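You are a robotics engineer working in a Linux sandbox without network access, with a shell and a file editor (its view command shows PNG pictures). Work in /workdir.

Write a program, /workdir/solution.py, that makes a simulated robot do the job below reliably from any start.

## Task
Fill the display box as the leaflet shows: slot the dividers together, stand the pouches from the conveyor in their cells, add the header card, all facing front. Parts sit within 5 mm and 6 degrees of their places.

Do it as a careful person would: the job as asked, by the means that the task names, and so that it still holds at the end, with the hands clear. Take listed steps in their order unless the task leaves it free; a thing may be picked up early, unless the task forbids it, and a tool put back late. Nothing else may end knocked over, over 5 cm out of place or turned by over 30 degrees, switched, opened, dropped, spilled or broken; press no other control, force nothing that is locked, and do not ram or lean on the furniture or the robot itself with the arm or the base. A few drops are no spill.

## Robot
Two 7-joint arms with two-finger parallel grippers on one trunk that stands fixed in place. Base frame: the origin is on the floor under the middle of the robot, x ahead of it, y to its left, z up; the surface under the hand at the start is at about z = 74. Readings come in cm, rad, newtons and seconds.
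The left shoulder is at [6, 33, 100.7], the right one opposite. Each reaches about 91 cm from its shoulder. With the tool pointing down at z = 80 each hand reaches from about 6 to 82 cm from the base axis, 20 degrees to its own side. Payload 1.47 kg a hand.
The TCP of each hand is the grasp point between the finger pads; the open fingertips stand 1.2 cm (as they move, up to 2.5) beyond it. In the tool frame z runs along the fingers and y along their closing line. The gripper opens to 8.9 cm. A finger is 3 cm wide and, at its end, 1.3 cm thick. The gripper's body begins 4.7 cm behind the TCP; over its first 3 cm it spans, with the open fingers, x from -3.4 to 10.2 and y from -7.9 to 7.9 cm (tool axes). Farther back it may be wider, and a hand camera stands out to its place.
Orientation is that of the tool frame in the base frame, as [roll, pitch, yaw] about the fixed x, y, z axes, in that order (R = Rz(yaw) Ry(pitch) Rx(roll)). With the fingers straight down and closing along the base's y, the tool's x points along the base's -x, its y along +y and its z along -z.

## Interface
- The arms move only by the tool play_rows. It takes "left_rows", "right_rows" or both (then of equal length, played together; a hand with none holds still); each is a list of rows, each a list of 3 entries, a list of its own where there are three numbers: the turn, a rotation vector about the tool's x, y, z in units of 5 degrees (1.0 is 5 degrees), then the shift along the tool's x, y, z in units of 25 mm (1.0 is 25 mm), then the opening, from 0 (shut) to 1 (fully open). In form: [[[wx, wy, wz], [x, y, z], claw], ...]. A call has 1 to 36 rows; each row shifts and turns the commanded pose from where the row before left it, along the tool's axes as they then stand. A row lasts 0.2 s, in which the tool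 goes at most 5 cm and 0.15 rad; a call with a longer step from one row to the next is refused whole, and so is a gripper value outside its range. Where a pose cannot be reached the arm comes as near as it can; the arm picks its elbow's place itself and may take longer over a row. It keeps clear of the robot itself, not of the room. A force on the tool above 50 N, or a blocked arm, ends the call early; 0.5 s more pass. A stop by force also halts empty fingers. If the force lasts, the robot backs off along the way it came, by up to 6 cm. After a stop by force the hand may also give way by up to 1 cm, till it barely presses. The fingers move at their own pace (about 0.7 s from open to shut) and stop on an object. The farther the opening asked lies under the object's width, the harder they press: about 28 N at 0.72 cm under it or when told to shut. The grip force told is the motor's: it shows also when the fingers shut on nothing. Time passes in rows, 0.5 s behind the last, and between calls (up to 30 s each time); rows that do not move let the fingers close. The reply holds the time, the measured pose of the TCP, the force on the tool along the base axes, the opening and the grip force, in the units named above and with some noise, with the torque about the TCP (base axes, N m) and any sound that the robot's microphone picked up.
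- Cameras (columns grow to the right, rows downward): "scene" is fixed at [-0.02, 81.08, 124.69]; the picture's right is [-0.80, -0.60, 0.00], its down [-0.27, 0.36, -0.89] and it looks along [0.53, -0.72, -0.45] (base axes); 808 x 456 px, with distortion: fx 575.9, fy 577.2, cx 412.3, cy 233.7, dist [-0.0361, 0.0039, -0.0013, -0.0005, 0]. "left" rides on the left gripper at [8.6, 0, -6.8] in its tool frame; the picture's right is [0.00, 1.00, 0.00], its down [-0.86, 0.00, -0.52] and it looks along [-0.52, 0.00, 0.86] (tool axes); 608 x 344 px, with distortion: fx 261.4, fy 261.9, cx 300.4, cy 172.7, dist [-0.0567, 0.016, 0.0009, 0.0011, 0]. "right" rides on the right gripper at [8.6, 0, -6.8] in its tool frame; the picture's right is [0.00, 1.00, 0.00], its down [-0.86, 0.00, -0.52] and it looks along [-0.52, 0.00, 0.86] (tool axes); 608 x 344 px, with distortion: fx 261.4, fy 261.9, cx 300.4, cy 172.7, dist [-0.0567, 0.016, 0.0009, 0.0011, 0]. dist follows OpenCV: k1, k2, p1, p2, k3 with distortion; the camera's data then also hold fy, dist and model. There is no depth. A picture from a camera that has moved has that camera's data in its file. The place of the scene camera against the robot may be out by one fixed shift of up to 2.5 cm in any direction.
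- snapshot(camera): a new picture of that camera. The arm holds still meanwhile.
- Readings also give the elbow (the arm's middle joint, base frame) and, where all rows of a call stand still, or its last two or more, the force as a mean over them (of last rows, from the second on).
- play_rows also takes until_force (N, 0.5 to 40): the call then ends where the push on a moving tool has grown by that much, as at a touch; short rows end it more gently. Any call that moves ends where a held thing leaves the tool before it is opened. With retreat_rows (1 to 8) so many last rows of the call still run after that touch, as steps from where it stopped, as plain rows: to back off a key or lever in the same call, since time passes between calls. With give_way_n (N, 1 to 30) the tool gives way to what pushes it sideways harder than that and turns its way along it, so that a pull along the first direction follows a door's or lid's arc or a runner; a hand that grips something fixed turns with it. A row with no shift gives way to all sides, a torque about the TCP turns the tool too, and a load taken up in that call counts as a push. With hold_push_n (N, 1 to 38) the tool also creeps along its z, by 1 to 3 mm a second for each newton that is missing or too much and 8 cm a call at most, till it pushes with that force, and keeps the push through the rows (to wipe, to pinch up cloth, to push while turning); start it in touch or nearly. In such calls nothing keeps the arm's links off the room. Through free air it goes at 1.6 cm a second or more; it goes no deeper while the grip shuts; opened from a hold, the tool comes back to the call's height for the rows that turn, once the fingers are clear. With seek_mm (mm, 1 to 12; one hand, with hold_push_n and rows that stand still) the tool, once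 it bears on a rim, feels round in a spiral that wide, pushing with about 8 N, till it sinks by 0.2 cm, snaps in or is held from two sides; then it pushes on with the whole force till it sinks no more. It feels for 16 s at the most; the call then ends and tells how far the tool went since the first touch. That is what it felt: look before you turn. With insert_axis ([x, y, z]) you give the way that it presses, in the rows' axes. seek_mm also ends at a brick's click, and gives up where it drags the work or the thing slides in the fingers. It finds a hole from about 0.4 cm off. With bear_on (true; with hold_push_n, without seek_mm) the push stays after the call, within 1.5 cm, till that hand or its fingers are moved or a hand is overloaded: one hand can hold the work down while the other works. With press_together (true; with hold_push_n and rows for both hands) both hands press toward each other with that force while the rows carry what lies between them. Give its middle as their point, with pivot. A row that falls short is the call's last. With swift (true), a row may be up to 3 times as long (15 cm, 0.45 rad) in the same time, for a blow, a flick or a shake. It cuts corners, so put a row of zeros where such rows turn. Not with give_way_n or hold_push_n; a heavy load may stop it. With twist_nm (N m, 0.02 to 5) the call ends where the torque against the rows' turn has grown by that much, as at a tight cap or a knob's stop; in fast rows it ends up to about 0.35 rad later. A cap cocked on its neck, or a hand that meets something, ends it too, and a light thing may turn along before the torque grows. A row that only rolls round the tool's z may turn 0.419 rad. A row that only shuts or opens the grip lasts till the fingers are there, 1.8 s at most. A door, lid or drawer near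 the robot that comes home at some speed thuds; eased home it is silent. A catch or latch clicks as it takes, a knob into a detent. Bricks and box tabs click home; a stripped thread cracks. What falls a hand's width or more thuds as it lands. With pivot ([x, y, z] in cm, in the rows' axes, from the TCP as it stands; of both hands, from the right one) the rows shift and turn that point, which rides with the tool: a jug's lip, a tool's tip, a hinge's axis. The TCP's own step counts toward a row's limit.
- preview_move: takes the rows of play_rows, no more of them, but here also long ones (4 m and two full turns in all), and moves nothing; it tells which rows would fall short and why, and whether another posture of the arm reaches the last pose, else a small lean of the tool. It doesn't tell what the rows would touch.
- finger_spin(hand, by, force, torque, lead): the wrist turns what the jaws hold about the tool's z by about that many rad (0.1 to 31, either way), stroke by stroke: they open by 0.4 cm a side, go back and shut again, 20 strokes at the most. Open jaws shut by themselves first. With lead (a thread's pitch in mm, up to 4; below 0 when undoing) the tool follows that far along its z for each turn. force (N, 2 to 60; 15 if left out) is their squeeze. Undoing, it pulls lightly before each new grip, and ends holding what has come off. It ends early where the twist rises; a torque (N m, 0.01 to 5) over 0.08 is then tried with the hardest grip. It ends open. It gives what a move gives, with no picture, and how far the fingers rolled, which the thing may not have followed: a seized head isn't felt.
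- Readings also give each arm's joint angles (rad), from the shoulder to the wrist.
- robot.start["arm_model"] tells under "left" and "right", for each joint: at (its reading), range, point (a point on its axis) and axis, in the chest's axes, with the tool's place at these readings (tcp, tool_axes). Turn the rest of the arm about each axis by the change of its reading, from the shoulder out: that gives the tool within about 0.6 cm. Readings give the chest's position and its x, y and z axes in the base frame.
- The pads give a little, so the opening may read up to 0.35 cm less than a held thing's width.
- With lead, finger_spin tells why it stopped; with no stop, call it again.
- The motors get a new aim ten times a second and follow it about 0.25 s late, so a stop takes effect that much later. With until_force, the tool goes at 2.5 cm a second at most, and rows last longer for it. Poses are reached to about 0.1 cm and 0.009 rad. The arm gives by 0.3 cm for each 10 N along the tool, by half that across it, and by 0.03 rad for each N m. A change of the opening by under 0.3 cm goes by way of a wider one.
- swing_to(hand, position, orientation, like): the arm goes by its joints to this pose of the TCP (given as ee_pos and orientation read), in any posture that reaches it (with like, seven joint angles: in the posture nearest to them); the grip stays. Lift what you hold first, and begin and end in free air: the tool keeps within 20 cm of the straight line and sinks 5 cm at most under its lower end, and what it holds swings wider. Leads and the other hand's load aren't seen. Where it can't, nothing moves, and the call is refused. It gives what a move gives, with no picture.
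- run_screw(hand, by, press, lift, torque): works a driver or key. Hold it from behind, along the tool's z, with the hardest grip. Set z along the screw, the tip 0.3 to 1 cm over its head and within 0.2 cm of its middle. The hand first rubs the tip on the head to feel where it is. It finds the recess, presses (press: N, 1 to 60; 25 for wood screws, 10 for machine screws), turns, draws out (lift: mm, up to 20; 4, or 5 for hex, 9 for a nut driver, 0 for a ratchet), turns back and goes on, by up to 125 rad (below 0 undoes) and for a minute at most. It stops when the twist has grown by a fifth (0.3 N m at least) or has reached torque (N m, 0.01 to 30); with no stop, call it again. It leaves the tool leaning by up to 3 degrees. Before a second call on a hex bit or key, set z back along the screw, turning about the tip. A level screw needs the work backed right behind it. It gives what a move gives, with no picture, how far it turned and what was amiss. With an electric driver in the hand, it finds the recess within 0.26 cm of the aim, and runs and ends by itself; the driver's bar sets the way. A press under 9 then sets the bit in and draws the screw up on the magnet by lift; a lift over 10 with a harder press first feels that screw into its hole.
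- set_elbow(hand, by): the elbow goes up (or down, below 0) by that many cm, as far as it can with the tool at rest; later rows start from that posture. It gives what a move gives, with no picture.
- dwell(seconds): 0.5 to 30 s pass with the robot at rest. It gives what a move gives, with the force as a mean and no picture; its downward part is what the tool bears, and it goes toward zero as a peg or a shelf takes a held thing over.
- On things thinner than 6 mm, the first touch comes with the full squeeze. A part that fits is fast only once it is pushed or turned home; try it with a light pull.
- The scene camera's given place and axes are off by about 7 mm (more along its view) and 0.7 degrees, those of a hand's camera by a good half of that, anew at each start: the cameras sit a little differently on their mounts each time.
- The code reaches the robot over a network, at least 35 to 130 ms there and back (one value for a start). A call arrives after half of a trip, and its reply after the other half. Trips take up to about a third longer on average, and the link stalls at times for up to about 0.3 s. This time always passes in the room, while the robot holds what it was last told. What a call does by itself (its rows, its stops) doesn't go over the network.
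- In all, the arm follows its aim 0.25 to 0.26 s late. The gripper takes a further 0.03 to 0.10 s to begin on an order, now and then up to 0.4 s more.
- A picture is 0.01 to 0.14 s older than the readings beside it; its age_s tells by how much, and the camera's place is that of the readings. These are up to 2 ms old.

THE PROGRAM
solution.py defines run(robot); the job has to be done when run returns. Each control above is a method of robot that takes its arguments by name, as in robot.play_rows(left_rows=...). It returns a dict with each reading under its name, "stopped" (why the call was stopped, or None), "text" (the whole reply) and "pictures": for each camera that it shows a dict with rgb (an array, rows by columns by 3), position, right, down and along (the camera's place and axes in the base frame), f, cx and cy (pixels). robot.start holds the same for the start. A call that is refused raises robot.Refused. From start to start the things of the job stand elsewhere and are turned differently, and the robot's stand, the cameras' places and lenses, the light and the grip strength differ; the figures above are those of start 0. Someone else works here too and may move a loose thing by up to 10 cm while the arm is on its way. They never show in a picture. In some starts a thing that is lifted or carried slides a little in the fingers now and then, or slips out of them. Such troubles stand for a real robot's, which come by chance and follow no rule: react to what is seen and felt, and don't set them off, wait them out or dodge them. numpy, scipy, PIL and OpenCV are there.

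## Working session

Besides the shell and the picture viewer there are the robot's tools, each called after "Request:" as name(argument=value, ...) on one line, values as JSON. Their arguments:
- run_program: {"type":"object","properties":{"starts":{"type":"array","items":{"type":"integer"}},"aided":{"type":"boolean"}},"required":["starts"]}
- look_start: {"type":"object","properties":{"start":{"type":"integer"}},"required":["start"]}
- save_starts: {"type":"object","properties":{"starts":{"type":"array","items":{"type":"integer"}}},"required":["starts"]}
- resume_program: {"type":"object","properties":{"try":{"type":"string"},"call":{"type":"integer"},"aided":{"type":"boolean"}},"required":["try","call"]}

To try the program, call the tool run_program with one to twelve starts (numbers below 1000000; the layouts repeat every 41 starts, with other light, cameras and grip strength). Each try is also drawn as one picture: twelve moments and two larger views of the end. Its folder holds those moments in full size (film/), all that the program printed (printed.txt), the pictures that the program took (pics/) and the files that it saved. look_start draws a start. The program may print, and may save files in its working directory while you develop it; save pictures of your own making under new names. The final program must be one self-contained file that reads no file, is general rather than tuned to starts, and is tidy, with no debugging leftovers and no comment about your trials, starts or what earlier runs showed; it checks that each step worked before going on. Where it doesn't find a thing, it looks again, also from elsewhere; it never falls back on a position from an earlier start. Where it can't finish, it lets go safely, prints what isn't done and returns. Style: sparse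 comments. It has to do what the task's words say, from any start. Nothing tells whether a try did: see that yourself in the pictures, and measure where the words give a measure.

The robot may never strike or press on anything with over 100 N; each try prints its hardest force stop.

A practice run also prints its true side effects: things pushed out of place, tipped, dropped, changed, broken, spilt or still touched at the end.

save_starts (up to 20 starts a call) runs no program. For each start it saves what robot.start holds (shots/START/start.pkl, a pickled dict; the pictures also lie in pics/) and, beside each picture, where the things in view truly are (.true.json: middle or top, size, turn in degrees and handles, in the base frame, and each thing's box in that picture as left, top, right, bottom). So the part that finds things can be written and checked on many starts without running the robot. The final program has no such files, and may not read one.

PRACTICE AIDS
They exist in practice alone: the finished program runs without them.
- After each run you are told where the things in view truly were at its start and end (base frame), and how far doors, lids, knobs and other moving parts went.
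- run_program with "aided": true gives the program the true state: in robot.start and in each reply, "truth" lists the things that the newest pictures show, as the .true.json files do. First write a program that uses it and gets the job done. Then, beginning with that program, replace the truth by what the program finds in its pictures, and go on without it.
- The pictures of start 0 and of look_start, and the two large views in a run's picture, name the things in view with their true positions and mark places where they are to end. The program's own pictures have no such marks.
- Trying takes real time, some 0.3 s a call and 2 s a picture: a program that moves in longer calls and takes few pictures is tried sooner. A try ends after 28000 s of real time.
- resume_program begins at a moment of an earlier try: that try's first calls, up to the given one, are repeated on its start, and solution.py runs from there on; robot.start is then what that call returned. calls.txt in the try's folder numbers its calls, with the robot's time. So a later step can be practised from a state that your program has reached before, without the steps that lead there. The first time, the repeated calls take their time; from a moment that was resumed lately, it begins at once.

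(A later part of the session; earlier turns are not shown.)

```bash
cd /workdir; ls; wc -l src/*; cat build.sh; cat dev/cfg.py
```

```text
build.sh
dev
old
pics
runs
shots
solution.py
src
start0
summ.py
  135 src/a_shape.py
  165 src/b_things.py
  379 src/c_see.py
  155 src/d_arm.py
  210 src/e_plan.py
  348 src/f_job.py
  462 src/g_job.py
 1854 total
#!/bin/bash
# build.sh [extra files]: joins the sources into solution.py
cd /workdir; python3 - "$@" <<'P'
import glob,sys
s='\n\n'.join(open(f).read() for f in sorted(glob.glob('src/[a-z]_*.py')))
for f in sys.argv[1:]: s+=open(f).read()
open('solution.py','w').write(s); compile(s,'solution.py','exec')
P
_CFG.update(chance=.55, only=None, salt=4, times=(1.8, 9.5), kinds='ph'); _S['limit'] = 1100; _S['shoves'] = 1
```

```bash
cd /workdir; cat src/g_job.py
```

```text
Plan = collections.namedtuple("Plan", "cost arm grasp coming going goal put")


class Job(Workplace):
    def assign(self):
        """Gives each part its place in the box's frame, and the order of the leaflet."""
        def across(thing):
            return self.box.local(thing.p)

        longs, shorts = (sorted(self.cards[k:k + 2], key=lambda t: across(t)[0]) for k in (0, 2))
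        for k, sign in enumerate((1, -1)):
            longs[k].place = np.array([sign * ROW_PITCH / 2, 0, FLOOR + 2.75]), EYE3
            shorts[k].place = np.array([0, sign * COLUMN_PITCH / 2, FLOOR + 2.75]), turn("z", 90)
        rows = [[], [], []]
        for column, flavour in enumerate(FLAVOURS):
            same = sorted((t for t in self.pouches if flavour in t.colours), key=lambda t: -across(t)[1])
            for row, pouch in enumerate(same):
                pouch.place = np.array([(1 - row) * ROW_PITCH, (1 - column) * COLUMN_PITCH, FLOOR + 5.5]), EYE3
                rows[row].append(pouch)
        for thing in self.cards + self.pouches:
            thing.home = thing.p, thing.R
        header = self.cards[4]
        header.place = np.array([BACK_FACE - 0.25, 0, FLOOR + 9]), EYE3
        return longs + shorts + [t for row in rows for t in sorted(row, key=lambda t: abs(across(t)[1]))] + [header]

    def goals(self, thing):
        """The part's place in the base frame; a divider may go either way round."""
        p, R = self.box.world(thing.place[0]), self.box.R @ thing.place[1]
        return [(p, R), (p, R @ turn("z", 180))] if "divider" in thing.kind else [(p, R)]

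    def in_place(self, thing, within):
        return any(np.linalg.norm(thing.p - p) < within and angle_between(thing.R, R) < 11 * within for p, R in self.goals(thing))

    def endings(self, thing, arm, grasps=None):
        """The grasps with which this arm can put the part in its place: (grasps, costs, openings, goal) for each way round."""
        grasps, rise = grasps or top_pinches(thing.kind), self.entry(thing)[0][0][2] + 2
        for goal in self.goals(thing):
            going = grasps.opening(*goal, self.surroundings(thing))
            cost = grasps.cost + arm.effort(grasps.poses(arm, *goal), rise)
            able = (going > 0) & np.isfinite(cost)
            if able.any():
                yield grasps[able], cost[able], np.minimum(going[able], 2.2), goal

    def present_grasp(self, arm):
        pose = -arm.hold[1].T @ arm.hold[0], arm.hold[1].T
        return Grasps([(pose, pose, 0.5 * abs(pose[0][1]))], arm.held_width, top_pinches(arm.load.kind).openings)

    def beginnings(self, thing, arm, grasps, whim):
        """For each grasp, the cost of taking the part with it, and the opening to come with."""
        cost = arm.effort(grasps.poses(arm, thing.p, thing.R)) + 0.5 * (arm is not self.arm)
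        coming, able = np.zeros(len(cost)), np.isfinite(cost)
        coming[able] = grasps[able].opening(thing.p, thing.R, self.surroundings(thing, self.arms))
        return np.where(coming > 0, cost + whim * self.rng.random(len(cost)), np.inf), coming

    def direct_plan(self, thing, whim):
        """The easiest way to take the part and put it in its place with one hand. whim varies the choice."""
        plans = []
        for arm in self.arms:
            if arm.load and not arm.is_pinching():
                continue
            for grasps, ending, going, goal in self.endings(thing, arm, arm.load and self.present_grasp(arm)):
                cost, coming = (np.zeros(1), going) if arm.load else self.beginnings(thing, arm, grasps, whim)
                cost += ending + 0.003 * np.abs(grasps.poses(arm, *goal) - grasps.poses(arm, thing.p, thing.R))[:, 3:].sum(1)
                k = cost.argmin()
                plans += [Plan(cost[k], arm, grasps[k], coming[k], going[k], goal, self.insert)] * bool(np.isfinite(cost[k]))
        return min(plans, key=lambda plan: plan.cost, default=None)

    def meeting_effort(self, arm, poses):
        """As the arm's effort, for a tool that has to come from its own side."""
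        return arm.effort(poses) + 8 * np.maximum(0.4 + arm.side * attitude(poses)[..., 1, 2], 0)

    def drop_hazard(self, p):
        """Grows where a part that fell from there would miss the table, or land behind the belt."""
        x = self.bench.local(p)[..., 0]
        return 0.5 * np.maximum(np.maximum(-5.5 - x, x - BELT_MIDDLE - 2), 0)

    def offers(self, thing, arm):
        """Free poses, low and not over the box, in which the arm could hold a part out to the other one; and their costs."""
        n = 5000
        p = self.rng.uniform([-8, -40, 10], [22, 40, 30], (n, 3))
        poses = arm.poses(self.bench.world(p), attitude(self.rng.uniform([0, -65, -65], [360, 65, 65], (n, 3))))
        cost = self.meeting_effort(arm, poses) + 0.12 * p[:, 2] + 2 * ((p[:, 0] < 13) & (np.abs(p[:, 1]) < 18))
        best = np.argsort(cost)[:900]
        best = best[clearance(hand_blocks(FULL_OPEN), poses[best], self.surroundings(thing)) > 1.9]
        return poses[best], cost[best]

    def first_grasps(self, thing, arm, whim):
        """The best ways to pick up a fallen part, as (cost, grasp, opening)."""
        if arm.load:
            return [(0, self.present_grasp(arm)[0], arm.release)]
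        ways = []
        for grasps in rescue_grasps(thing.kind):
            cost, coming = self.beginnings(thing, arm, grasps, whim)
            cost += grasps.cost
            ways += [(cost[k], grasps[k], coming[k]) for k in np.argsort(cost)[:16] if np.isfinite(cost[k])]
        return ways

    def relay_plan(self, thing, whim, givers=None):
        """A way to pick the part up with one hand and hold it out so that the other can put it in its place."""
        plans, fixed = [], self.surroundings(thing)
        for arm in givers or self.arms:
            taker, (poses, offering) = self.partner(arm), self.offers(thing, arm)
            endings = list(self.endings(thing, taker))
            for cost, grasp, opening in self.first_grasps(thing, arm, whim):
                R = attitude(poses) @ grasp.held_R.T
                p = poses[:, :3] - R @ grasp.held_p
                cost = cost + offering + 0.03 * np.linalg.norm(p - thing.p, axis=1) + self.drop_hazard(p)
                free = thing.blocks.room(p, R, fixed) > 1.9
                p, R, cost = p[free], R[free], cost[free]
                giver = hand_blocks(opening).placed(grasp.held_p, grasp.held_R)
                for seconds, ending, _, _ in endings:
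                    apart = seconds.opening(np.zeros(3), EYE3, giver, 0.6) > 0
                    for k in [k for k in np.argsort(ending) if apart[k]][:18:3]:
                        total = cost + ending[k] + self.meeting_effort(taker, seconds[k].poses(taker, p, R))
                        best = np.argsort(total)[:25]
                        best = best[total[best] < min((plan.cost for plan in plans), default=np.inf)]
                        plans += [Plan(total[i], arm, grasp, opening, opening, (p[i], R[i]), self.offer)
                                  for i in best[seconds[k].opening(p[best], R[best], fixed, 1.5) > 0]]
        return min(plans, key=lambda plan: plan.cost, default=None)

    def shoves(self, thing):
        """Level pushes on an edge of a lying part: (the edge's middle, the shift, the fingers' veer, the part's pose then).

        Fingers that push with a veer turn the part into line with their face, like a trailer that is backed.
        """
        fixed, lengths = self.surroundings(thing), np.arange(0, 18.1, 0.5)
        for axis, sign, veer in itertools.product((1, 2), (-1, 1), (0, -12, 12, -25, 25)):
            outward = sign * thing.R[:, axis]
            if abs(outward[2]) > 0.7 or veer and (abs(thing.R[2, 0]) < 0.97 or thing.kind == "pouch"):
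                continue
            edge, shifts = thing.p + thing.half[axis] * outward, lengths[:, None] * unit(outward * [-1, -1, 0])
            turns = turn("z", np.clip(2.5 * lengths, 0, abs(veer)) * np.sign(veer))
            p, R = edge + shifts + turns @ (thing.p - edge), turns @ thing.R
            room, fall = thing.blocks.room(p + 0.3 * UP, R, fixed), fixed.hit(p + 0.3 * UP, -UP, 0)
            free = np.minimum.accumulate(room) > np.clip(room[0] - 0.15, -0.4, 0.05) - 0.02 * abs(veer)
            free &= (fall < 7) & (self.bench.local(p)[:, 0] > TABLE_EDGE + 3.5) & (np.abs(self.bench.local(p)[:, 1]) < 54)
            free &= (np.abs(2.5 * lengths - abs(veer) - 4) < 4) | (veer == 0)
            for k in np.flatnonzero(free)[::-4]:
                rest = p[k] + (0.3 + thing.half[0] - fall[k]) * UP, tipped(R[k], UP)
                lies_flat = thing.kind != "pouch" and thing.blocks.room(rest[0] + 0.2 * UP, rest[1], fixed)[0] > 0.1
                if lengths[k] > 1:
                    yield edge, shifts[k], veer, rest if lies_flat else (p[k], R[k])

    def stroke(self, thing, edge, shift, veer):
        """The best way to make that push with shut fingers: (cost, arm, first pose, last pose)."""
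        fixed, way = self.surroundings(thing), unit(shift)
        aside, hand = np.cross(UP, way), hand_blocks(0)
        options, asides = [], [(0, 0)] if veer else list(itertools.product((0, -15, 15), (0, -0.9, 0.9)))
        for yaw, forward, (lean, offset) in itertools.product((0, 90, 180, 270), (0, 20), asides):
            R = turn("z", veer) @ spun(forward * aside) @ spun(lean * way) @ np.array([way, aside, UP]).T @ turn("z", yaw) @ DOWN
            tip = cuboid(-1.5, 1.5, -1.3, 1.3, finger_tip(0), finger_tip(0)) @ R.T
            p = edge + offset * aside - tip.mean(0) - (0.7 + ((tip - tip.mean(0)) @ way).max()) * way
            floor = edge[2] + 0.5 - fixed.hit(p + tip + 0.5 * UP, -UP, 0).min()
            p[2] = max(floor, edge[2] - 1.1) - tip[:, 2].min()
            track = p + np.linspace(0, 1, 8)[:, None] * (shift + 0.7 * way)
            bites = hand.room(p + 1.2 * way + 0.12 * UP, R, thing.solid())[0] < 0
            if bites and hand.room(track + 0.45 * UP, R, fixed).min() > 0.3:
                room = min(hand.room(track, R, Blocks.joined(t.solid() for t in self.others(thing) if t is not self.bench)).min(), 1.5)
                cost = 0.05 * (forward + 2 * abs(lean)) + abs(offset) + 3 * (1.5 - room) if room > 0.6 else np.inf
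                for arm in self.arms:
                    poses = arm.poses(track, np.tile(R, (len(track), 1, 1)), arm.bearing(track[4]) + 180)
                    options.append((cost + arm.effort(poses).max(), arm, poses[0], poses[-1]))
        return min(options, key=lambda option: option[0], default=(np.inf,))

    def shove(self, thing, whim):
        """Pushes a lying part to where it can be gripped, or at least into the open."""
        here, options = (thing.p, thing.R), []
        fixed = self.surroundings(thing)
        for edge, shift, veer, there in list(self.shoves(thing)):
            cost, *stroke = self.stroke(thing, edge, shift, veer)
            if np.isfinite(cost):
                thing.p, thing.R = there
                grips = [way[0] for arm in self.arms for way in self.first_grasps(thing, arm, 0)]
                cost += min(grips) - 2 * np.log(len(grips)) if grips else 60 + (5 - fixed.gaps(thing.solid(), 5)).sum()
                options.append((cost + 0.1 * np.linalg.norm(shift) + whim * self.rng.random(), *stroke, there))
                thing.p, thing.R = here
        for _, arm, first, last, there in sorted(options, key=lambda option: option[0])[:3]:
            self.use(arm)
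            arm.opening = 0
            if self.travel(arm, raised(first, 4)):
                arm.move(raised(first, 0.8), step=0.6, until_force=3)
                touch = not arm.move(raised(first, -0.15), step=0.08, until_force=2)
                if arm.aim[2] < first[2] + 0.3:
                    arm.move(np.r_[last[:2], arm.aim[2], last[3:]], step=0.5, until_force=15 if touch else 7, **{"hold_push_n": 2} if touch else {})
                    thing.p, thing.R = there
                arm.move(arm.aim + 0.4 * unit(first - last), raised(arm.aim + 0.4 * unit(first - last), 4.5), step=1)
                return True
        return False

    def take(self, thing, pictures, plan):
        """Comes up to the part, looks once more and grips it. A hand that held it out lets go."""
        arm, grasp = plan.arm, plan.grasp
        self.use(arm)
        arm.opening = plan.coming
        planned = grasp.poses(arm, thing.p, thing.R)
        if not self.travel(arm, backed(planned, 4)):
            return False
        close = self.snap(arm, thing)
        if not self.has_stayed(thing, close):
            return False
        if thing.kind != "pouch" and not self.blends_in(thing):
            refine(thing, pictures + [close], self.others(thing), 0.5 * (thing.play if self.is_standing(thing) else ANYHOW))
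        if self.is_standing(thing) and not self.in_box(thing):
            thing.home = thing.p, thing.R
        pose = grasp.poses(arm, thing.p, thing.R)
        if grasp.plunge and abs(pose[5]) < 5:
            pose[5] = 0
        if np.abs(pose - planned)[:3].max() > 1.2 or not arm.move(backed(pose, 3), pose, step=0.6, until_force=5):
            arm.move(backed(arm.aim, 3))
            return False
        arm.settle(pose, 0.12)
        if grasp.plunge:
            arm.move(backed(arm.aim, -grasp.plunge), step=0.1, until_force=4)
        width = arm.grip(0)
        if not max(0.1, grasp.width - 1.2) < width < grasp.width + 0.9 + angle_between(grasp.R, grasp.held_R) / 25:
            arm.release = plan.coming
            self.let_go(arm)
            return False
        p, R = arm.frame()
        miss = ((thing.p - p) @ R + grasp.p @ grasp.R) * [1, 0, 1]
        giver, self.grips = self.holder(), self.grips + 1
        arm.load, arm.hold = thing, (miss - grasp.held_p @ grasp.held_R, grasp.held_R.T)
        arm.held_width = min(width, grasp.width + 0.3)
        if giver:
            self.let_go(giver)
            self.park(giver)
        return True

    def follow_load(self, arm):
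        p, R = arm.frame()
        arm.load.p, arm.load.R = p + R @ arm.hold[0], R @ arm.hold[1]

    def holding_at(self, arm, p, R):
        """The tool's pose that has its load at this pose."""
        tool = R @ arm.hold[1].T
        return arm.poses(p - tool @ arm.hold[0], tool)

    def carry(self, arm, goal):
        """Lifts the load clear and takes it to the goal, low over what is beneath; a load that starts aslant, by feel."""
        def toll(p):
            x, _, z = np.moveaxis(self.bench.local(p - tool_above), -1, 0)
            return 1 + 0.25 * np.maximum(z - BELT_TOP * (x > 15), 0) + self.drop_hazard(p - tool_above)

        thing = arm.load
        load, obstacles = thing.blocks.swollen([0, 0.5, 0.7]).placed(*arm.hold), self.obstacles(arm, thing)
        for retry in (False, True):
            self.follow_load(arm)
            tool_above = arm.frame()[0] - [*thing.p[:2], TABLE + thing.foot()]
            guard = {"until_force": 10} if retry or thing.R[2, 2] < 0.99 else {}
            heights = np.arange(1.5, 20, 0.5)
            lifts = np.array([raised(arm.aim, h) for h in heights])
            room = np.minimum(clearance(load, lifts, obstacles), MARGIN)
            lifted = lifts[np.argmax(np.minimum(room, 4 * room) - 0.08 * heights - 3 * np.maximum(arm.strain(lifts), 0))]
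            corners = Router(arm, lifted, goal, Blocks.joined([hand_blocks(arm.held_width), load]), obstacles, toll).corners()
            if arm.move(lifted, step=1) and corners is not None and arm.move(*corners, step=2.5, **guard):
                return True
            if arm.has_lost():
                break
        return False

    def lower(self, arm, seat, steps, force):
        """Down to the seat by way of these offsets, steering as it goes. Gives the height at which it was stopped."""
        for offset in steps:
            step = 0.15 if offset[2] < 0.5 else 0.3
            if not arm.move(seat + np.r_[self.box.R @ offset, 0, 0, 0], step=step, until_force=force):
                break
        return arm.measured()[2] - seat[2]

    def entry(self, thing):
        """The way into the place, as offsets in the box's frame, and the force that ends it."""
        if thing.kind == "pouch":
            return [(0, 0, z) for z in (7, 5.8, 3.5, 1.3, -0.6)], 3
        if thing.kind == "header card":
            return [(-0.5, 0, 8.6), (-0.5, 0, 7.2), (-0.4, 0, 6.3), (0.25, 0, 6.1), (0.22, 0, 4), (0.05, 0, 1.5), (0, 0, -0.5)], 8
        return [(0, 0, z) for z in (7, 6.2, 5.4, 4.6, 3.8, 1.2, -0.5)], 10

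    def insert(self, arm, goal):
        """Takes the load to its place and lowers it in; where it catches on the way in, tries a little to the side."""
        thing, (steps, force) = arm.load, self.entry(arm.load)
        way = min(range(len(self.goals(thing))), key=lambda k: angle_between(self.goals(thing)[k][1], goal[1]))
        if not self.carry(arm, self.holding_at(arm, goal[0] + self.box.R @ steps[0], goal[1])):
            return False
        nudges = [(0, 0), (0, 0), (0, 0.15), (0, -0.15), (0.15, 0), (-0.15, 0), (0, 0.3), (0, -0.3)][:8 if thing.caught else 2]
        for attempt, nudge in enumerate(nudges):
            if attempt < 2:
                self.follow_load(arm)
                self.track_box(arm)
            p, R = self.goals(thing)[way]
            seat = self.holding_at(arm, p + R @ [*nudge, 0], R)
            hover = seat + np.r_[self.box.R @ steps[0], 0, 0, 0]
            arm.settle(hover)
            height = self.lower(arm, seat, steps[1:], force)
            if arm.has_lost() or height < 1.5:
                return not arm.has_lost()
            arm.move(np.r_[arm.aim[:2], hover[2], arm.aim[3:]], hover, step=1)
        thing.caught = True
        return False

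    def press_home(self, arm, thing):
        """Presses on a divider's top edge with shut fingers; true if the edge is as low as it should be."""
        touch = np.r_[self.goals(thing)[0][0] + (thing.half[2] + finger_tip(0)) * UP, arm.aim[3], 0, 0]
        arm.opening = 0
        over = raised(arm.aim, max(0, touch[2] + 1.6 - arm.aim[2]))
        arm.move(over, np.r_[touch[:2], over[2], touch[3:]])
        height = self.lower(arm, touch, [(0, 0, 1.6), (0, 0, 0.6), (0, 0, -0.8)], 8)
        arm.move(raised(touch, max(height, 0) + 3), step=1.5)
        return abs(height) < 0.3

    def offer(self, arm, goal):
        return self.carry(arm, self.holding_at(arm, *goal))

    def put_aside(self, arm):
        """Lowers the load till it touches, where it came from, else on a free spot, at worst where it is; and lets go."""
        thing, n = arm.load, 300
        fixed, hand = self.surroundings(thing), hand_blocks(arm.release)
        x, level = (np.full(n, BELT_MIDDLE), BELT_TOP) if thing.kind == "pouch" else (self.rng.uniform(-4, 5, n), 0)
        p = self.bench.world(np.c_[x, self.rng.uniform(-52, 52 - 2 * level, n), np.full(n, level + thing.half[2])])
        spots = [(thing.home, 0.3)] + [(spot, 1.9) for spot in zip(p, turn("z", self.rng.uniform(-90, 90, n)))]
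        for (p, R), margin in spots:
            pose = self.holding_at(arm, p, R)
            if (np.isfinite(arm.effort(pose)) and clearance(hand, pose, fixed)[0] > 0.2
                    and thing.blocks.room(p + 2.5 * UP, R, fixed)[0] > margin):
                if self.carry(arm, raised(pose, 3)):
                    arm.settle(raised(pose, 3))
                break
        if not arm.has_lost():
            self.follow_load(arm)
            arm.move(raised(arm.aim, -1 - thing.foot()), step=0.25, until_force=3)
        self.follow_load(arm)
        if np.linalg.norm(thing.p - p) < 0.6:
            thing.p, thing.R = p, R
        else:
            thing.fallen = True
        self.let_go(arm)

    def bring(self, thing, plan):
        """Takes the gripped part to the plan's goal and tells whether it should be there.

        One that won't go in is held out to be looked at, or else put aside.
        """
        arm, origin = plan.arm, (thing.p, thing.R)
        arm.release = plan.going
        arrived = plan.put(arm, plan.goal)
        self.follow_load(arm)
        if arrived and plan.put == self.offer:
            return True
        if not arrived and not arm.has_lost():
            showing = plan.put == self.insert and self.relay_plan(thing, 1, [arm])
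            if showing:
                self.bring(thing, showing)
            else:
                self.put_aside(arm)
            if plan.put == self.insert:
                self.remeasure_box()
            return False
        self.let_go(arm)
        for spot in (plan.goal, origin):
            if plan.put == self.insert and np.linalg.norm((spot[0] - thing.p)[:2]) < 1.5:
                thing.p, thing.R = spot
                return spot is plan.goal
        thing.fallen = True
        return False

    def check_hold(self, arm):
        """Learns from pictures how the part sits in the hand that holds it out. Gives the pictures."""
        thing, pictures = arm.load, []
        self.follow_load(arm)
        for _ in range(2):
            pictures += self.look(thing, pictures)
        arm.play([arm.aim])
        if arm.has_lost():
            self.let_go(arm)
            return self.hunt(thing, pictures)
        squeezed = thing.kind == "pouch" and arm.held_width > 3.8
        for fits in (lambda: self.confirm(thing, pictures, ANYHOW / 2), lambda: self.pin_down(thing, pictures, thing.R)):
            if not squeezed and fits():
                p, R = arm.frame()
                offset, axes = (thing.p - p) @ R, R.T @ thing.R
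                if arm.is_pinching():
                    offset, axes = offset * [1, 0, 1], tipped(axes, EYE3[1])
                arm.hold = offset, axes
                break
            self.follow_load(arm)
        return pictures

    def fit(self, thing):
        """Gets one part into its place, whatever it takes on the way."""
        misses = doubts = 0
        for attempt in range(20):
            pictures = self.check_hold(self.holder()) if self.holder() else self.locate(thing)
            if self.in_place(thing, min(0.28 + 0.03 * attempt, 0.4)):
                return
            while self.strayed and not self.holder():
                self.locate(self.strayed[0])
            plan = self.direct_plan(thing, misses) or self.relay_plan(thing, misses)
            if self.holder() and (plan is None or misses % 3 == 2):
                self.put_aside(self.holder())
                misses += 1
            elif plan is None:
                misses += 1
                if (misses > 2 or not any(self.first_grasps(thing, arm, 0) for arm in self.arms)) and not self.shove(thing, misses):
                    thing.fallen, doubts = True, doubts + 1
                    if doubts > 2:
                        raise Stuck(f"a {thing.name} can't be reached")
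            elif not plan.arm.load and not self.take(thing, pictures, plan):
                misses += 1
            elif not self.bring(thing, plan):
                misses += bool(self.holder())
            elif plan.put == self.insert and "divider" in thing.kind:
                if self.press_home(plan.arm, thing):
                    return
                thing.fallen = True
        raise Stuck(f"a {thing.name} won't go into its place")

    def recheck_pouches(self, pouches):
        """Looks over the filled box, and refits the pouches that no longer sit right."""
        for _ in range(3):
            pictures = []
            for pouch in pouches[::2]:
                pictures += self.look(pouch, pictures[-1:], (22, 28))
            for pouch in pouches:
                before = pouch.p, pouch.R
                pouch.done = self.is_standing(pouch) and self.confirm(pouch, pictures, STANDING / 2) and self.in_place(pouch, 0.4)
                if not pouch.done:
                    pouch.p, pouch.R = before
            grips = self.grips
            for pouch in pouches:
                if not pouch.done:
                    self.fit(pouch)
                    pouch.done = True
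            if self.grips == grips:
                return

    def work(self):
        self.survey()
        order = self.assign()
        for thing in order:
            if thing.kind == "header card":
                self.recheck_pouches([t for t in order if t.kind == "pouch"])
            grips = self.grips
            self.fit(thing)
            thing.done = True
        if self.grips > grips + 1:
            self.recheck_pouches([t for t in order if t.kind == "pouch"])

    def withdraw(self):
        """Puts down what is still held and takes both hands clear."""
        if self.holder():
            self.put_aside(self.holder())
        for arm in sorted(self.arms, key=lambda arm: arm is not self.arm):
            self.park(arm)


def run(robot):
    job = Job(robot)
    for step in (job.work, job.withdraw):
        try:
            step()
        except (Stuck, robot.Refused) as trouble:
            print("Stopped:", trouble)
    missing = [thing.name for thing in job.cards + job.pouches if not thing.done]
    print("Not in place: " + ", ".join(missing) if missing else "The display box is filled.")
```

```bash
cd /workdir; cat src/f_job.py
```

```text
class Stuck(Exception):
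    """The job can't go on."""


CALIBRATION_POSES = [(0, -3, 18, 90, 0), (0, 8, 21, 90, 5), (-2, 0, 23, 180, 22), (0, -8, 21, 270, 5), (0, 3, 18, 270, 0)]


class Workplace:
    """What stands where, and the arms that go and look."""

    def __init__(self, robot):
        self.robot, self.rng = robot, np.random.default_rng(0)
        self.arms = [Arm(robot, "left"), Arm(robot, "right")]
        self.arm = None
        self.box, self.fixtures = make_box(), make_fixtures()
        self.bench, _, self.panel = self.fixtures
        self.cards = [make_divider(kind) for kind in ("long divider", "short divider") for _ in range(2)] + [make_header()]
        self.pouches = [make_pouch(flavour) for flavour in FLAVOURS for _ in range(3)]
        self.unsurveyed = Blocks.spanning((10.5, 25.5, -62, 52, 0, 17), (4, 8, 17, 44, 0, 19), (-7, 7, 17, 44, 0, 6.5),
                                          (-5, 5, -35, -19, 0, 6.5))
        self.strayed, self.grips = [], 0

    def others(self, thing=None):
        return [t for t in (self.box, *self.fixtures, *self.cards, *self.pouches) if t is not thing and t.p is not None]

    def partner(self, arm):
        return self.arms[arm is self.arms[0]]

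    def holder(self):
        return next((arm for arm in self.arms if arm.load), None)

    def surroundings(self, thing, hands=()):
        """All but the thing, with those of these hands that hold something."""
        return Blocks.joined([t.solid() for t in self.others(thing)] + [arm.solid() for arm in hands if arm.load])

    def obstacles(self, arm, but=None):
        sets = [self.surroundings(but), self.partner(arm).solid()]
        if self.box.p is not None:
            sets.append(self.unsurveyed.placed(self.bench.p, self.bench.R))
        return Blocks.joined(sets)

    def picture_of(self, arm, shot):
        fingers = finger_blocks(float(arm.read("width"))).placed(*arm.frame())
        return Picture(shot, arm.mount, Blocks.joined([fingers, self.partner(arm).solid()]))

    def snap(self, arm, subject=None):
        """A new picture; other pouches that it doesn't show where they should be are noted."""
        picture = self.picture_of(arm, self.robot.snapshot(camera=arm.name)["pictures"][arm.name])
        for pouch in self.pouches:
            if pouch.p is not None and pouch not in (subject, *(a.load for a in self.arms)) and pouch not in self.strayed:
                due, share = agreement(pouch, [picture], self.others(pouch))
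                if due > 500 and share < 0.3:
                    self.strayed.append(pouch)
        return picture

    def travel(self, arm, goal):
        """Takes the empty hand to the goal."""
        def go(to):
            blocks = Blocks.joined([hand_blocks(arm.opening), finger_blocks(float(arm.read("width")))])
            corners = Router(arm, arm.aim, to, blocks, self.obstacles(arm)).corners()
            return corners and arm.move(*corners)

        for _ in range(3):
            if arm.is_wound():
                if go(arm.rest):
                    arm.unwind()
            elif abs(arm.roll() - arm.posture(arm.aim)[1]) > 14 and clearance(hand_blocks(arm.opening), arm.aim, self.obstacles(arm)) > 1:
                arm.last = self.robot.set_elbow(hand=arm.name, by=30 if arm.read("elbow")[2] > arm.shoulder[2] - 10 else 50)
            arrived = go(goal)
            if arrived or arrived is None:
                return bool(arrived)
        return False

    def park(self, arm):
        if np.linalg.norm(arm.aim[:3] - arm.rest[:3]) > 3 and not self.travel(arm, arm.rest):
            raise Stuck(f"the {arm.name} arm can't get out of the way")

    def use(self, arm):
        self.arm = arm
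        if self.partner(arm).load is None:
            self.park(self.partner(arm))

    def let_go(self, arm):
        arm.load = None
        arm.grip(arm.release)
        arm.move(backed(arm.aim, 4.5), step=1.5)

    def look(self, thing, unlike=(), distances=None, arms=None):
        """Goes where the thing shows well and takes a picture. Gives a list with that picture, if any."""
        distances = distances or (19, 17 + 1.5 * thing.radius)
        screens = self.surroundings(thing, self.arms)
        options = []
        for arm in arms or [arm for arm in self.arms if not arm.load]:
            obstacles = Blocks.joined([screens, thing.solid(), self.unsurveyed.placed(self.bench.p, self.bench.R)])
            options += [(merit - 0.5 * (arm is not self.arm), pose, arm)
                        for merit, pose in viewpoints(arm, thing, distances, obstacles, screens, unlike, self.rng)]
        for _, pose, arm in sorted(options, key=lambda option: -option[0]):
            self.use(arm)
            arm.opening = FULL_OPEN
            if self.travel(arm, pose):
                return [self.snap(arm, thing)]
        return []

    def find_box(self):
        pictures = [self.picture_of(arm, self.robot.start["pictures"][arm.name]) for arm in self.arms]
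        lookouts = [(arm, [x, arm.side * y, 114, 180, 30, 0]) for x, y in ((38, 22), (50, 35)) for arm in self.arms]
        while True:
            evidence, n = Evidence(self.box, pictures, []), 3000
            guesses = evidence.colour_guesses(turn("z", self.rng.uniform(-40, 40, n)), np.full(n, TABLE), self.rng)
            found = evidence.search(guesses, lambda p: np.hypot(p[:, 0] - 45, p[:, 1]) < 45, [1.5, 1.5, 0, 0, 0, 8], self.rng, [8])
            if found:
                _, self.box.p, self.box.R = found[0]
                due, share = agreement(self.box, pictures, [])
                if due > 6000 and share > 0.9:
                    return self.fit_box(pictures, [2, 2, 0.003, 0.003, 0.003, 5])
            self.box.p = None
            if not lookouts:
                raise Stuck("the box is not in sight")
            arm, pose = lookouts.pop(0)
            self.travel(arm, np.array(pose, float))
            pictures.append(self.snap(arm))

    def fit_box(self, pictures, slack, least=0, **options):
        """Fits the box, unless less than the least share of edges then agrees. Gives that share.

        What is in the box goes along, and during the survey so does the bench.
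        """
        parts, before = [t for t in self.others(self.box) if t not in self.fixtures], (self.box.p, self.box.R)
        inside = [(t, self.box.local(t.p), self.box.R.T @ t.R) for t in parts if t.done]
        share = refine(self.box, pictures, parts, slack, **options)
        if share < least:
            self.box.p, self.box.R = before
        for thing, p, R in inside:
            thing.p, thing.R = self.box.world(p), self.box.R @ R
        for fixture in [self.panel] if self.grips else self.fixtures:
            fixture.p, fixture.R = self.box.p, self.box.R
        return share

    def track_box(self, arm):
        """The box has a little play between its stops."""
        self.fit_box([self.snap(arm)], [0.04, 0.04, 0.002, 0.002, 0.002, 0.1], 0.5, reaches=(3, 2.5))

    def remeasure_box(self):
        """A part that catches can lift the box out of its stops."""
        pictures = []
        for _ in range(4):
            pictures += self.look(self.box, pictures, (27, 40))
        if self.fit_box(pictures, [0.15, 0.15, 0.002, 0.002, 0.002, 0.3], 0.7, reaches=(4, 2.5)) < 0.7:
            self.fit_box(pictures, [1, 1, 0.3, 1.5, 1.5, 3], 0.75, reaches=(20, 14, 8, 4, 2.5))

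    def calibrate(self, arm):
        """Pictures of the box from all round, which tell how this camera sits on its mount."""
        self.use(arm)
        arm.opening, pictures = FULL_OPEN, []
        for x, y, z, yaw, tilt in CALIBRATION_POSES[::arm.side]:
            pose = arm.poses(self.box.world(np.array([x, y, z])), self.box.R @ attitude([yaw, tilt, 0]))
            while arm.strain(pose) > -1.5 and pose[0] > 25:
                pose[:2] += unit(arm.shoulder[:2] - pose[:2])
            if self.travel(arm, pose):
                pictures.append(self.snap(arm))
        return pictures

    def survey(self):
        """Finds the box, the cameras' corrections and every part."""
        self.find_box()
        stations = {self.arms[1]: [(18, -12), (18, -40), (0, -27)], self.arms[0]: [(18, 13), (18, 38), (-1, 30)]}
        boxed, pictures = [], []
        for arm in stations:
            boxed += self.calibrate(arm)
            share = self.fit_box(boxed, [1, 1, 0.003, 0.003, 0.003, 2], mounts=[a.mount for a in self.arms], reaches=(14, 8, 4, 2.5, 2.5))
            if share < 0.6:
                raise Stuck("the box can't be measured")
            pictures += self.scan(stations[arm], [], [arm])
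        pictures += [boxed[k] for k in (1, 3, -4, -2)]
        for _ in range(3):
            for thing in self.cards[::-1][:1] + self.cards[:4] + self.pouches:
                if thing.p is None:
                    self.find_delivered(thing, pictures)
            missing = [t for t in self.cards + self.pouches if t.p is None]
            if not missing:
                self.unsurveyed = Blocks.spanning()
                return
            for arm in stations:
                pictures += self.scan(stations[arm], pictures, [arm])
        raise Stuck(f"a {missing[0].name} is not in sight")

    def scan(self, spots, unlike, arms=None, kind="pouch"):
        """A wide picture of each spot (x, y in the bench's frame) that would frame a part of this kind."""
        probe, pictures = make_part(kind), []
        for x, y in spots:
            probe.p = self.bench.world(np.array([x, y, 5.5 + BELT_TOP * (x > 12)]))
            probe.R = turn("y", 60)
            pictures += self.look(probe, unlike, (30, 36), arms)
        return pictures

    def find_delivered(self, thing, pictures):
        """Finds a pouch that stands on the belt, or a card that stands in a rack."""
        def within(p):
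            x, y = self.box.local(p)[:, :2].T
            return (np.abs(x - BELT_MIDDLE) < 7) & (np.abs(y) < 70) if pouch else (np.abs(x) < 11) & (np.abs(np.abs(y) - 35) < 17)

        pouch, n = thing.kind == "pouch", 2500
        R = self.box.R @ turn("z", self.rng.uniform(-180, 180, n) if pouch else self.rng.normal(0, 2, n))
        level = self.box.p[2] + (BELT_TOP if pouch else RACK_FLOOR)
        freedom = [1, 1, 0, 0, 0, 30] if pouch else [0.8, 1.5, 0, 0, 0, 2]
        evidence = Evidence(thing, pictures, self.others(thing))
        guesses = evidence.colour_guesses(R, np.full(n, level), self.rng)
        for _, thing.p, thing.R in evidence.search(guesses, within, freedom, self.rng, [5])[:2]:
            if self.confirm(thing, pictures, thing.play):
                return
        thing.p = None

    def confirm(self, thing, pictures, slack):
        """Fits a pose that is about right, turns the part round if its print or slots say so, and tells whether all agrees."""
        others = self.others(thing)
        if self.blends_in(thing):
            p, R, scores = Evidence(thing, pictures, others).climb(
                np.tile(thing.p, (3, 1)), np.tile(thing.R, (3, 1, 1)), [0.3, 0.3, 0.3, 3, 3, 3], self.rng)
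            thing.p, thing.R = p[scores.argmax()], R[scores.argmax()]
            return scores.max() > 30 + 10 * len(pictures)
        edges = refine(thing, pictures, others, slack)
        if thing.kind == "pouch":
            R, match = thing.R, likelihood(thing, pictures, others)
            thing.R = R @ turn("z", 180)
            if likelihood(thing, pictures, others) < match + 50:
                thing.R = R
        elif "divider" in thing.kind and slots_shown(thing, pictures) < -0.8:
            thing.R = thing.R @ turn("y", 180)
        due, share = agreement(thing, pictures, others)
        return due > 150 and share > 0.62 and edges > 0.4

    def has_stayed(self, thing, picture):
        """Whether a picture from straight above the part still shows it where it was."""
        others = self.others(thing)
        due, share = agreement(thing, [picture], others)
        if self.in_box(thing) or not self.is_standing(thing):
            return due < 300 or share > 0.4
        shifts = lattice([np.linspace(-3, 3, 9)] * 2 + [[0]]).reshape(-1, 3)
        scores = Evidence(thing, [picture], others).score(thing.p + shifts, np.tile(thing.R, (len(shifts), 1, 1)))
        return due < 300 or share > 0.3 and scores[np.linalg.norm(shifts, axis=1) < 1.2].max() > scores.max() - 1

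    def locate(self, thing):
        """Looks closely at where the part should be, and searches if it isn't there. Gives the pictures."""
        before, pictures = (thing.p, thing.R), []
        if thing in self.strayed:
            self.strayed.remove(thing)
        if thing.fallen:
            return self.hunt(thing, pictures)
        for _ in range(2):
            pictures += self.look(thing, pictures)
        if self.is_standing(thing) and self.confirm(thing, pictures, thing.play):
            return pictures
        thing.p, thing.R = before
        if self.pin_down(thing, pictures, before[1]):
            return pictures
        thing.p, thing.R = before
        return self.hunt(thing, pictures)

    def in_box(self, thing):
        return (np.abs(self.box.local(thing.p)[:2]) < [8, 13]).all()

    def blends_in(self, thing):
        """Whether the part is plain card with the box's card behind it."""
        return "divider" in thing.kind and self.in_box(thing) and self.box.local(thing.p)[2] < RIM + 4

    def level_under(self, thing):
        """The height of what an upright part would stand on there."""
        x, y, _ = self.bench.local(thing.p)
        racked = thing.kind != "pouch" and abs(x) < 7 and 20 < abs(y) < 38
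        return FLOOR if self.in_box(thing) else BELT_TOP if abs(x - BELT_MIDDLE) < 6 else RACK_FLOOR if racked else 0

    def is_standing(self, thing):
        upright = thing.R[2, 2] > (0.9999 if thing.kind == "pouch" else 0.99)
        return upright and abs(thing.p[2] - thing.half[2] - TABLE - self.level_under(thing)) < 0.3 and not self.holder()

    def hunt(self, thing, pictures):
        """Searches for a part, lying or standing, in widening circles round its last known place."""
        last, thing.fallen = (thing.p, thing.R), False
        x, y, z = self.bench.local(thing.p)
        rounds = [[(x, y)] * 2, [(x, y - 14), (x, y + 14), (x - 12, y), (x + 10, y)],
                  [(u, v) for u in (20, -2) for v in (-45, -15, 15, 45)]]
        for spots in rounds:
            thing.p = None
            self.unsurveyed = Blocks.spanning((x - 12, x + 12, y - 12, y + 12, 0, min(z + thing.half[2], 18)))
            for spot in spots:
                pictures = pictures + self.scan([spot], pictures[-2:], kind=thing.kind)
            self.unsurveyed = Blocks.spanning()
            for score, thing.p, thing.R in self.search(thing, pictures, last)[:2]:
                if score < 12:
                    break
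                close = self.look(thing)
                close += self.look(thing, close)
                if thing.kind != "pouch":
                    guess = score, thing.p, thing.R
                    _, thing.p, thing.R = (self.search(thing, close + pictures[-3:], guess[1:]) + [guess])[0]
                if self.pin_down(thing, close + pictures[-3:], last[1]):
                    self.strayed = [t for t in self.strayed if t is not thing]
                    return close
                pictures = pictures + close
        thing.p, thing.R = last
        raise Stuck(f"a {thing.name} is not in sight")

    def plausibility(self, thing, views):
        """Marks down poses in which a loose part would be sunk into the box or bench, or afloat."""
        walls, everything = Blocks.joined([self.box.solid(), self.bench.solid()]), self.surroundings(thing)

        def rate(p, R):
            sunk, afloat = -thing.blocks.room(p, R, walls), thing.blocks.room(p, R, everything) * (not self.holder())
            return -0.6 * thing.half[1:].prod() * views * np.maximum(np.maximum(sunk, afloat) - 0.4, 0)

        return rate

    def search(self, thing, pictures, last):
        def within(p):
            return ((self.bench.local(p) > [TABLE_EDGE, -65, -1]) & (self.bench.local(p) < [45, 65, 10 + thing.half[2]])).all(1)

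        def prior(p, R):
            return plausible(p, R) - np.clip(4 * (np.linalg.norm((p - last[0])[:, :2], axis=1) - 5), 0, 40) * (thing.kind != "pouch")

        n, rng, plausible = 3000, self.rng, self.plausibility(thing, len(pictures))
        lying = turn("y", rng.choice([-1, 1], n) * (99 if thing.kind == "pouch" else 90))
        alike = last[1] @ spun(rng.normal(size=(n, 3)) * rng.uniform(0, 30, (n, 1)))
        R = np.concatenate([turn("z", rng.uniform(0, 360, n)), turn("z", rng.uniform(0, 360, n)) @ lying,
                            Rot.random(2 * n, rng).as_matrix(), alike])
        levels = TABLE + rng.choice([0, 0, FLOOR, BELT_TOP, BELT_TOP, RACK_TOP], len(R))
        near = last[0] + rng.normal(size=(n, 3)) * rng.uniform(0, 3, (n, 1))
        sunk = np.c_[near[:, :2], levels[:n] - (alike[:, 2] @ thing.hull.T).min(1)]
        evidence = Evidence(thing, pictures, self.others(thing), prior)
        guesses = [(last[0][None], last[1][None]), (near, alike), (sunk, alike), *evidence.crease_guesses(rng),
                   *evidence.colour_guesses(rng.permutation(R), levels, rng)]
        return evidence.search(guesses, within, [1, 1, 1, 14, 14, 14], rng, [24, 4])

    def pin_down(self, thing, pictures, likely):
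        """Settles which way round a roughly found part is and fits it; tells whether all agrees."""
        evidence = Evidence(thing, pictures, self.others(thing), self.plausibility(thing, len(pictures)))
        R = np.array([thing.R @ spun(180 * axis) for axis in (np.zeros(3), *EYE3)] * 2)
        p, R, scores = evidence.climb(np.tile(thing.p, (8, 1)), R, [0.9, 0.9, 0.9, 12, 12, 12], self.rng, rounds=20)
        thing.p, thing.R = p[scores.argmax()], R[scores.argmax()]
        if "divider" in thing.kind and thing.R[:, 2] @ likely[:, 2] < -0.5:
            thing.R = thing.R @ turn("y", 180)
        if not self.confirm(thing, pictures, ANYHOW):
            return False
        standing = TABLE + self.level_under(thing) + thing.half[2]
        if thing.R[2, 2] > 0.996 and abs(thing.p[2] - standing) < 0.5 and not self.holder():
            thing.p[2], thing.R = standing, turn("z", np.degrees(np.arctan2(thing.R[1, 0], thing.R[0, 0])))
            return self.confirm(thing, pictures, thing.play)
        borne = self.holder() or thing.blocks.room(thing.p - 0.5 * UP, thing.R, self.surroundings(thing))[0] < 0.1
        return bool(borne) and thing.blocks.room(thing.p, thing.R, self.bench.solid())[0] > -0.8
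```

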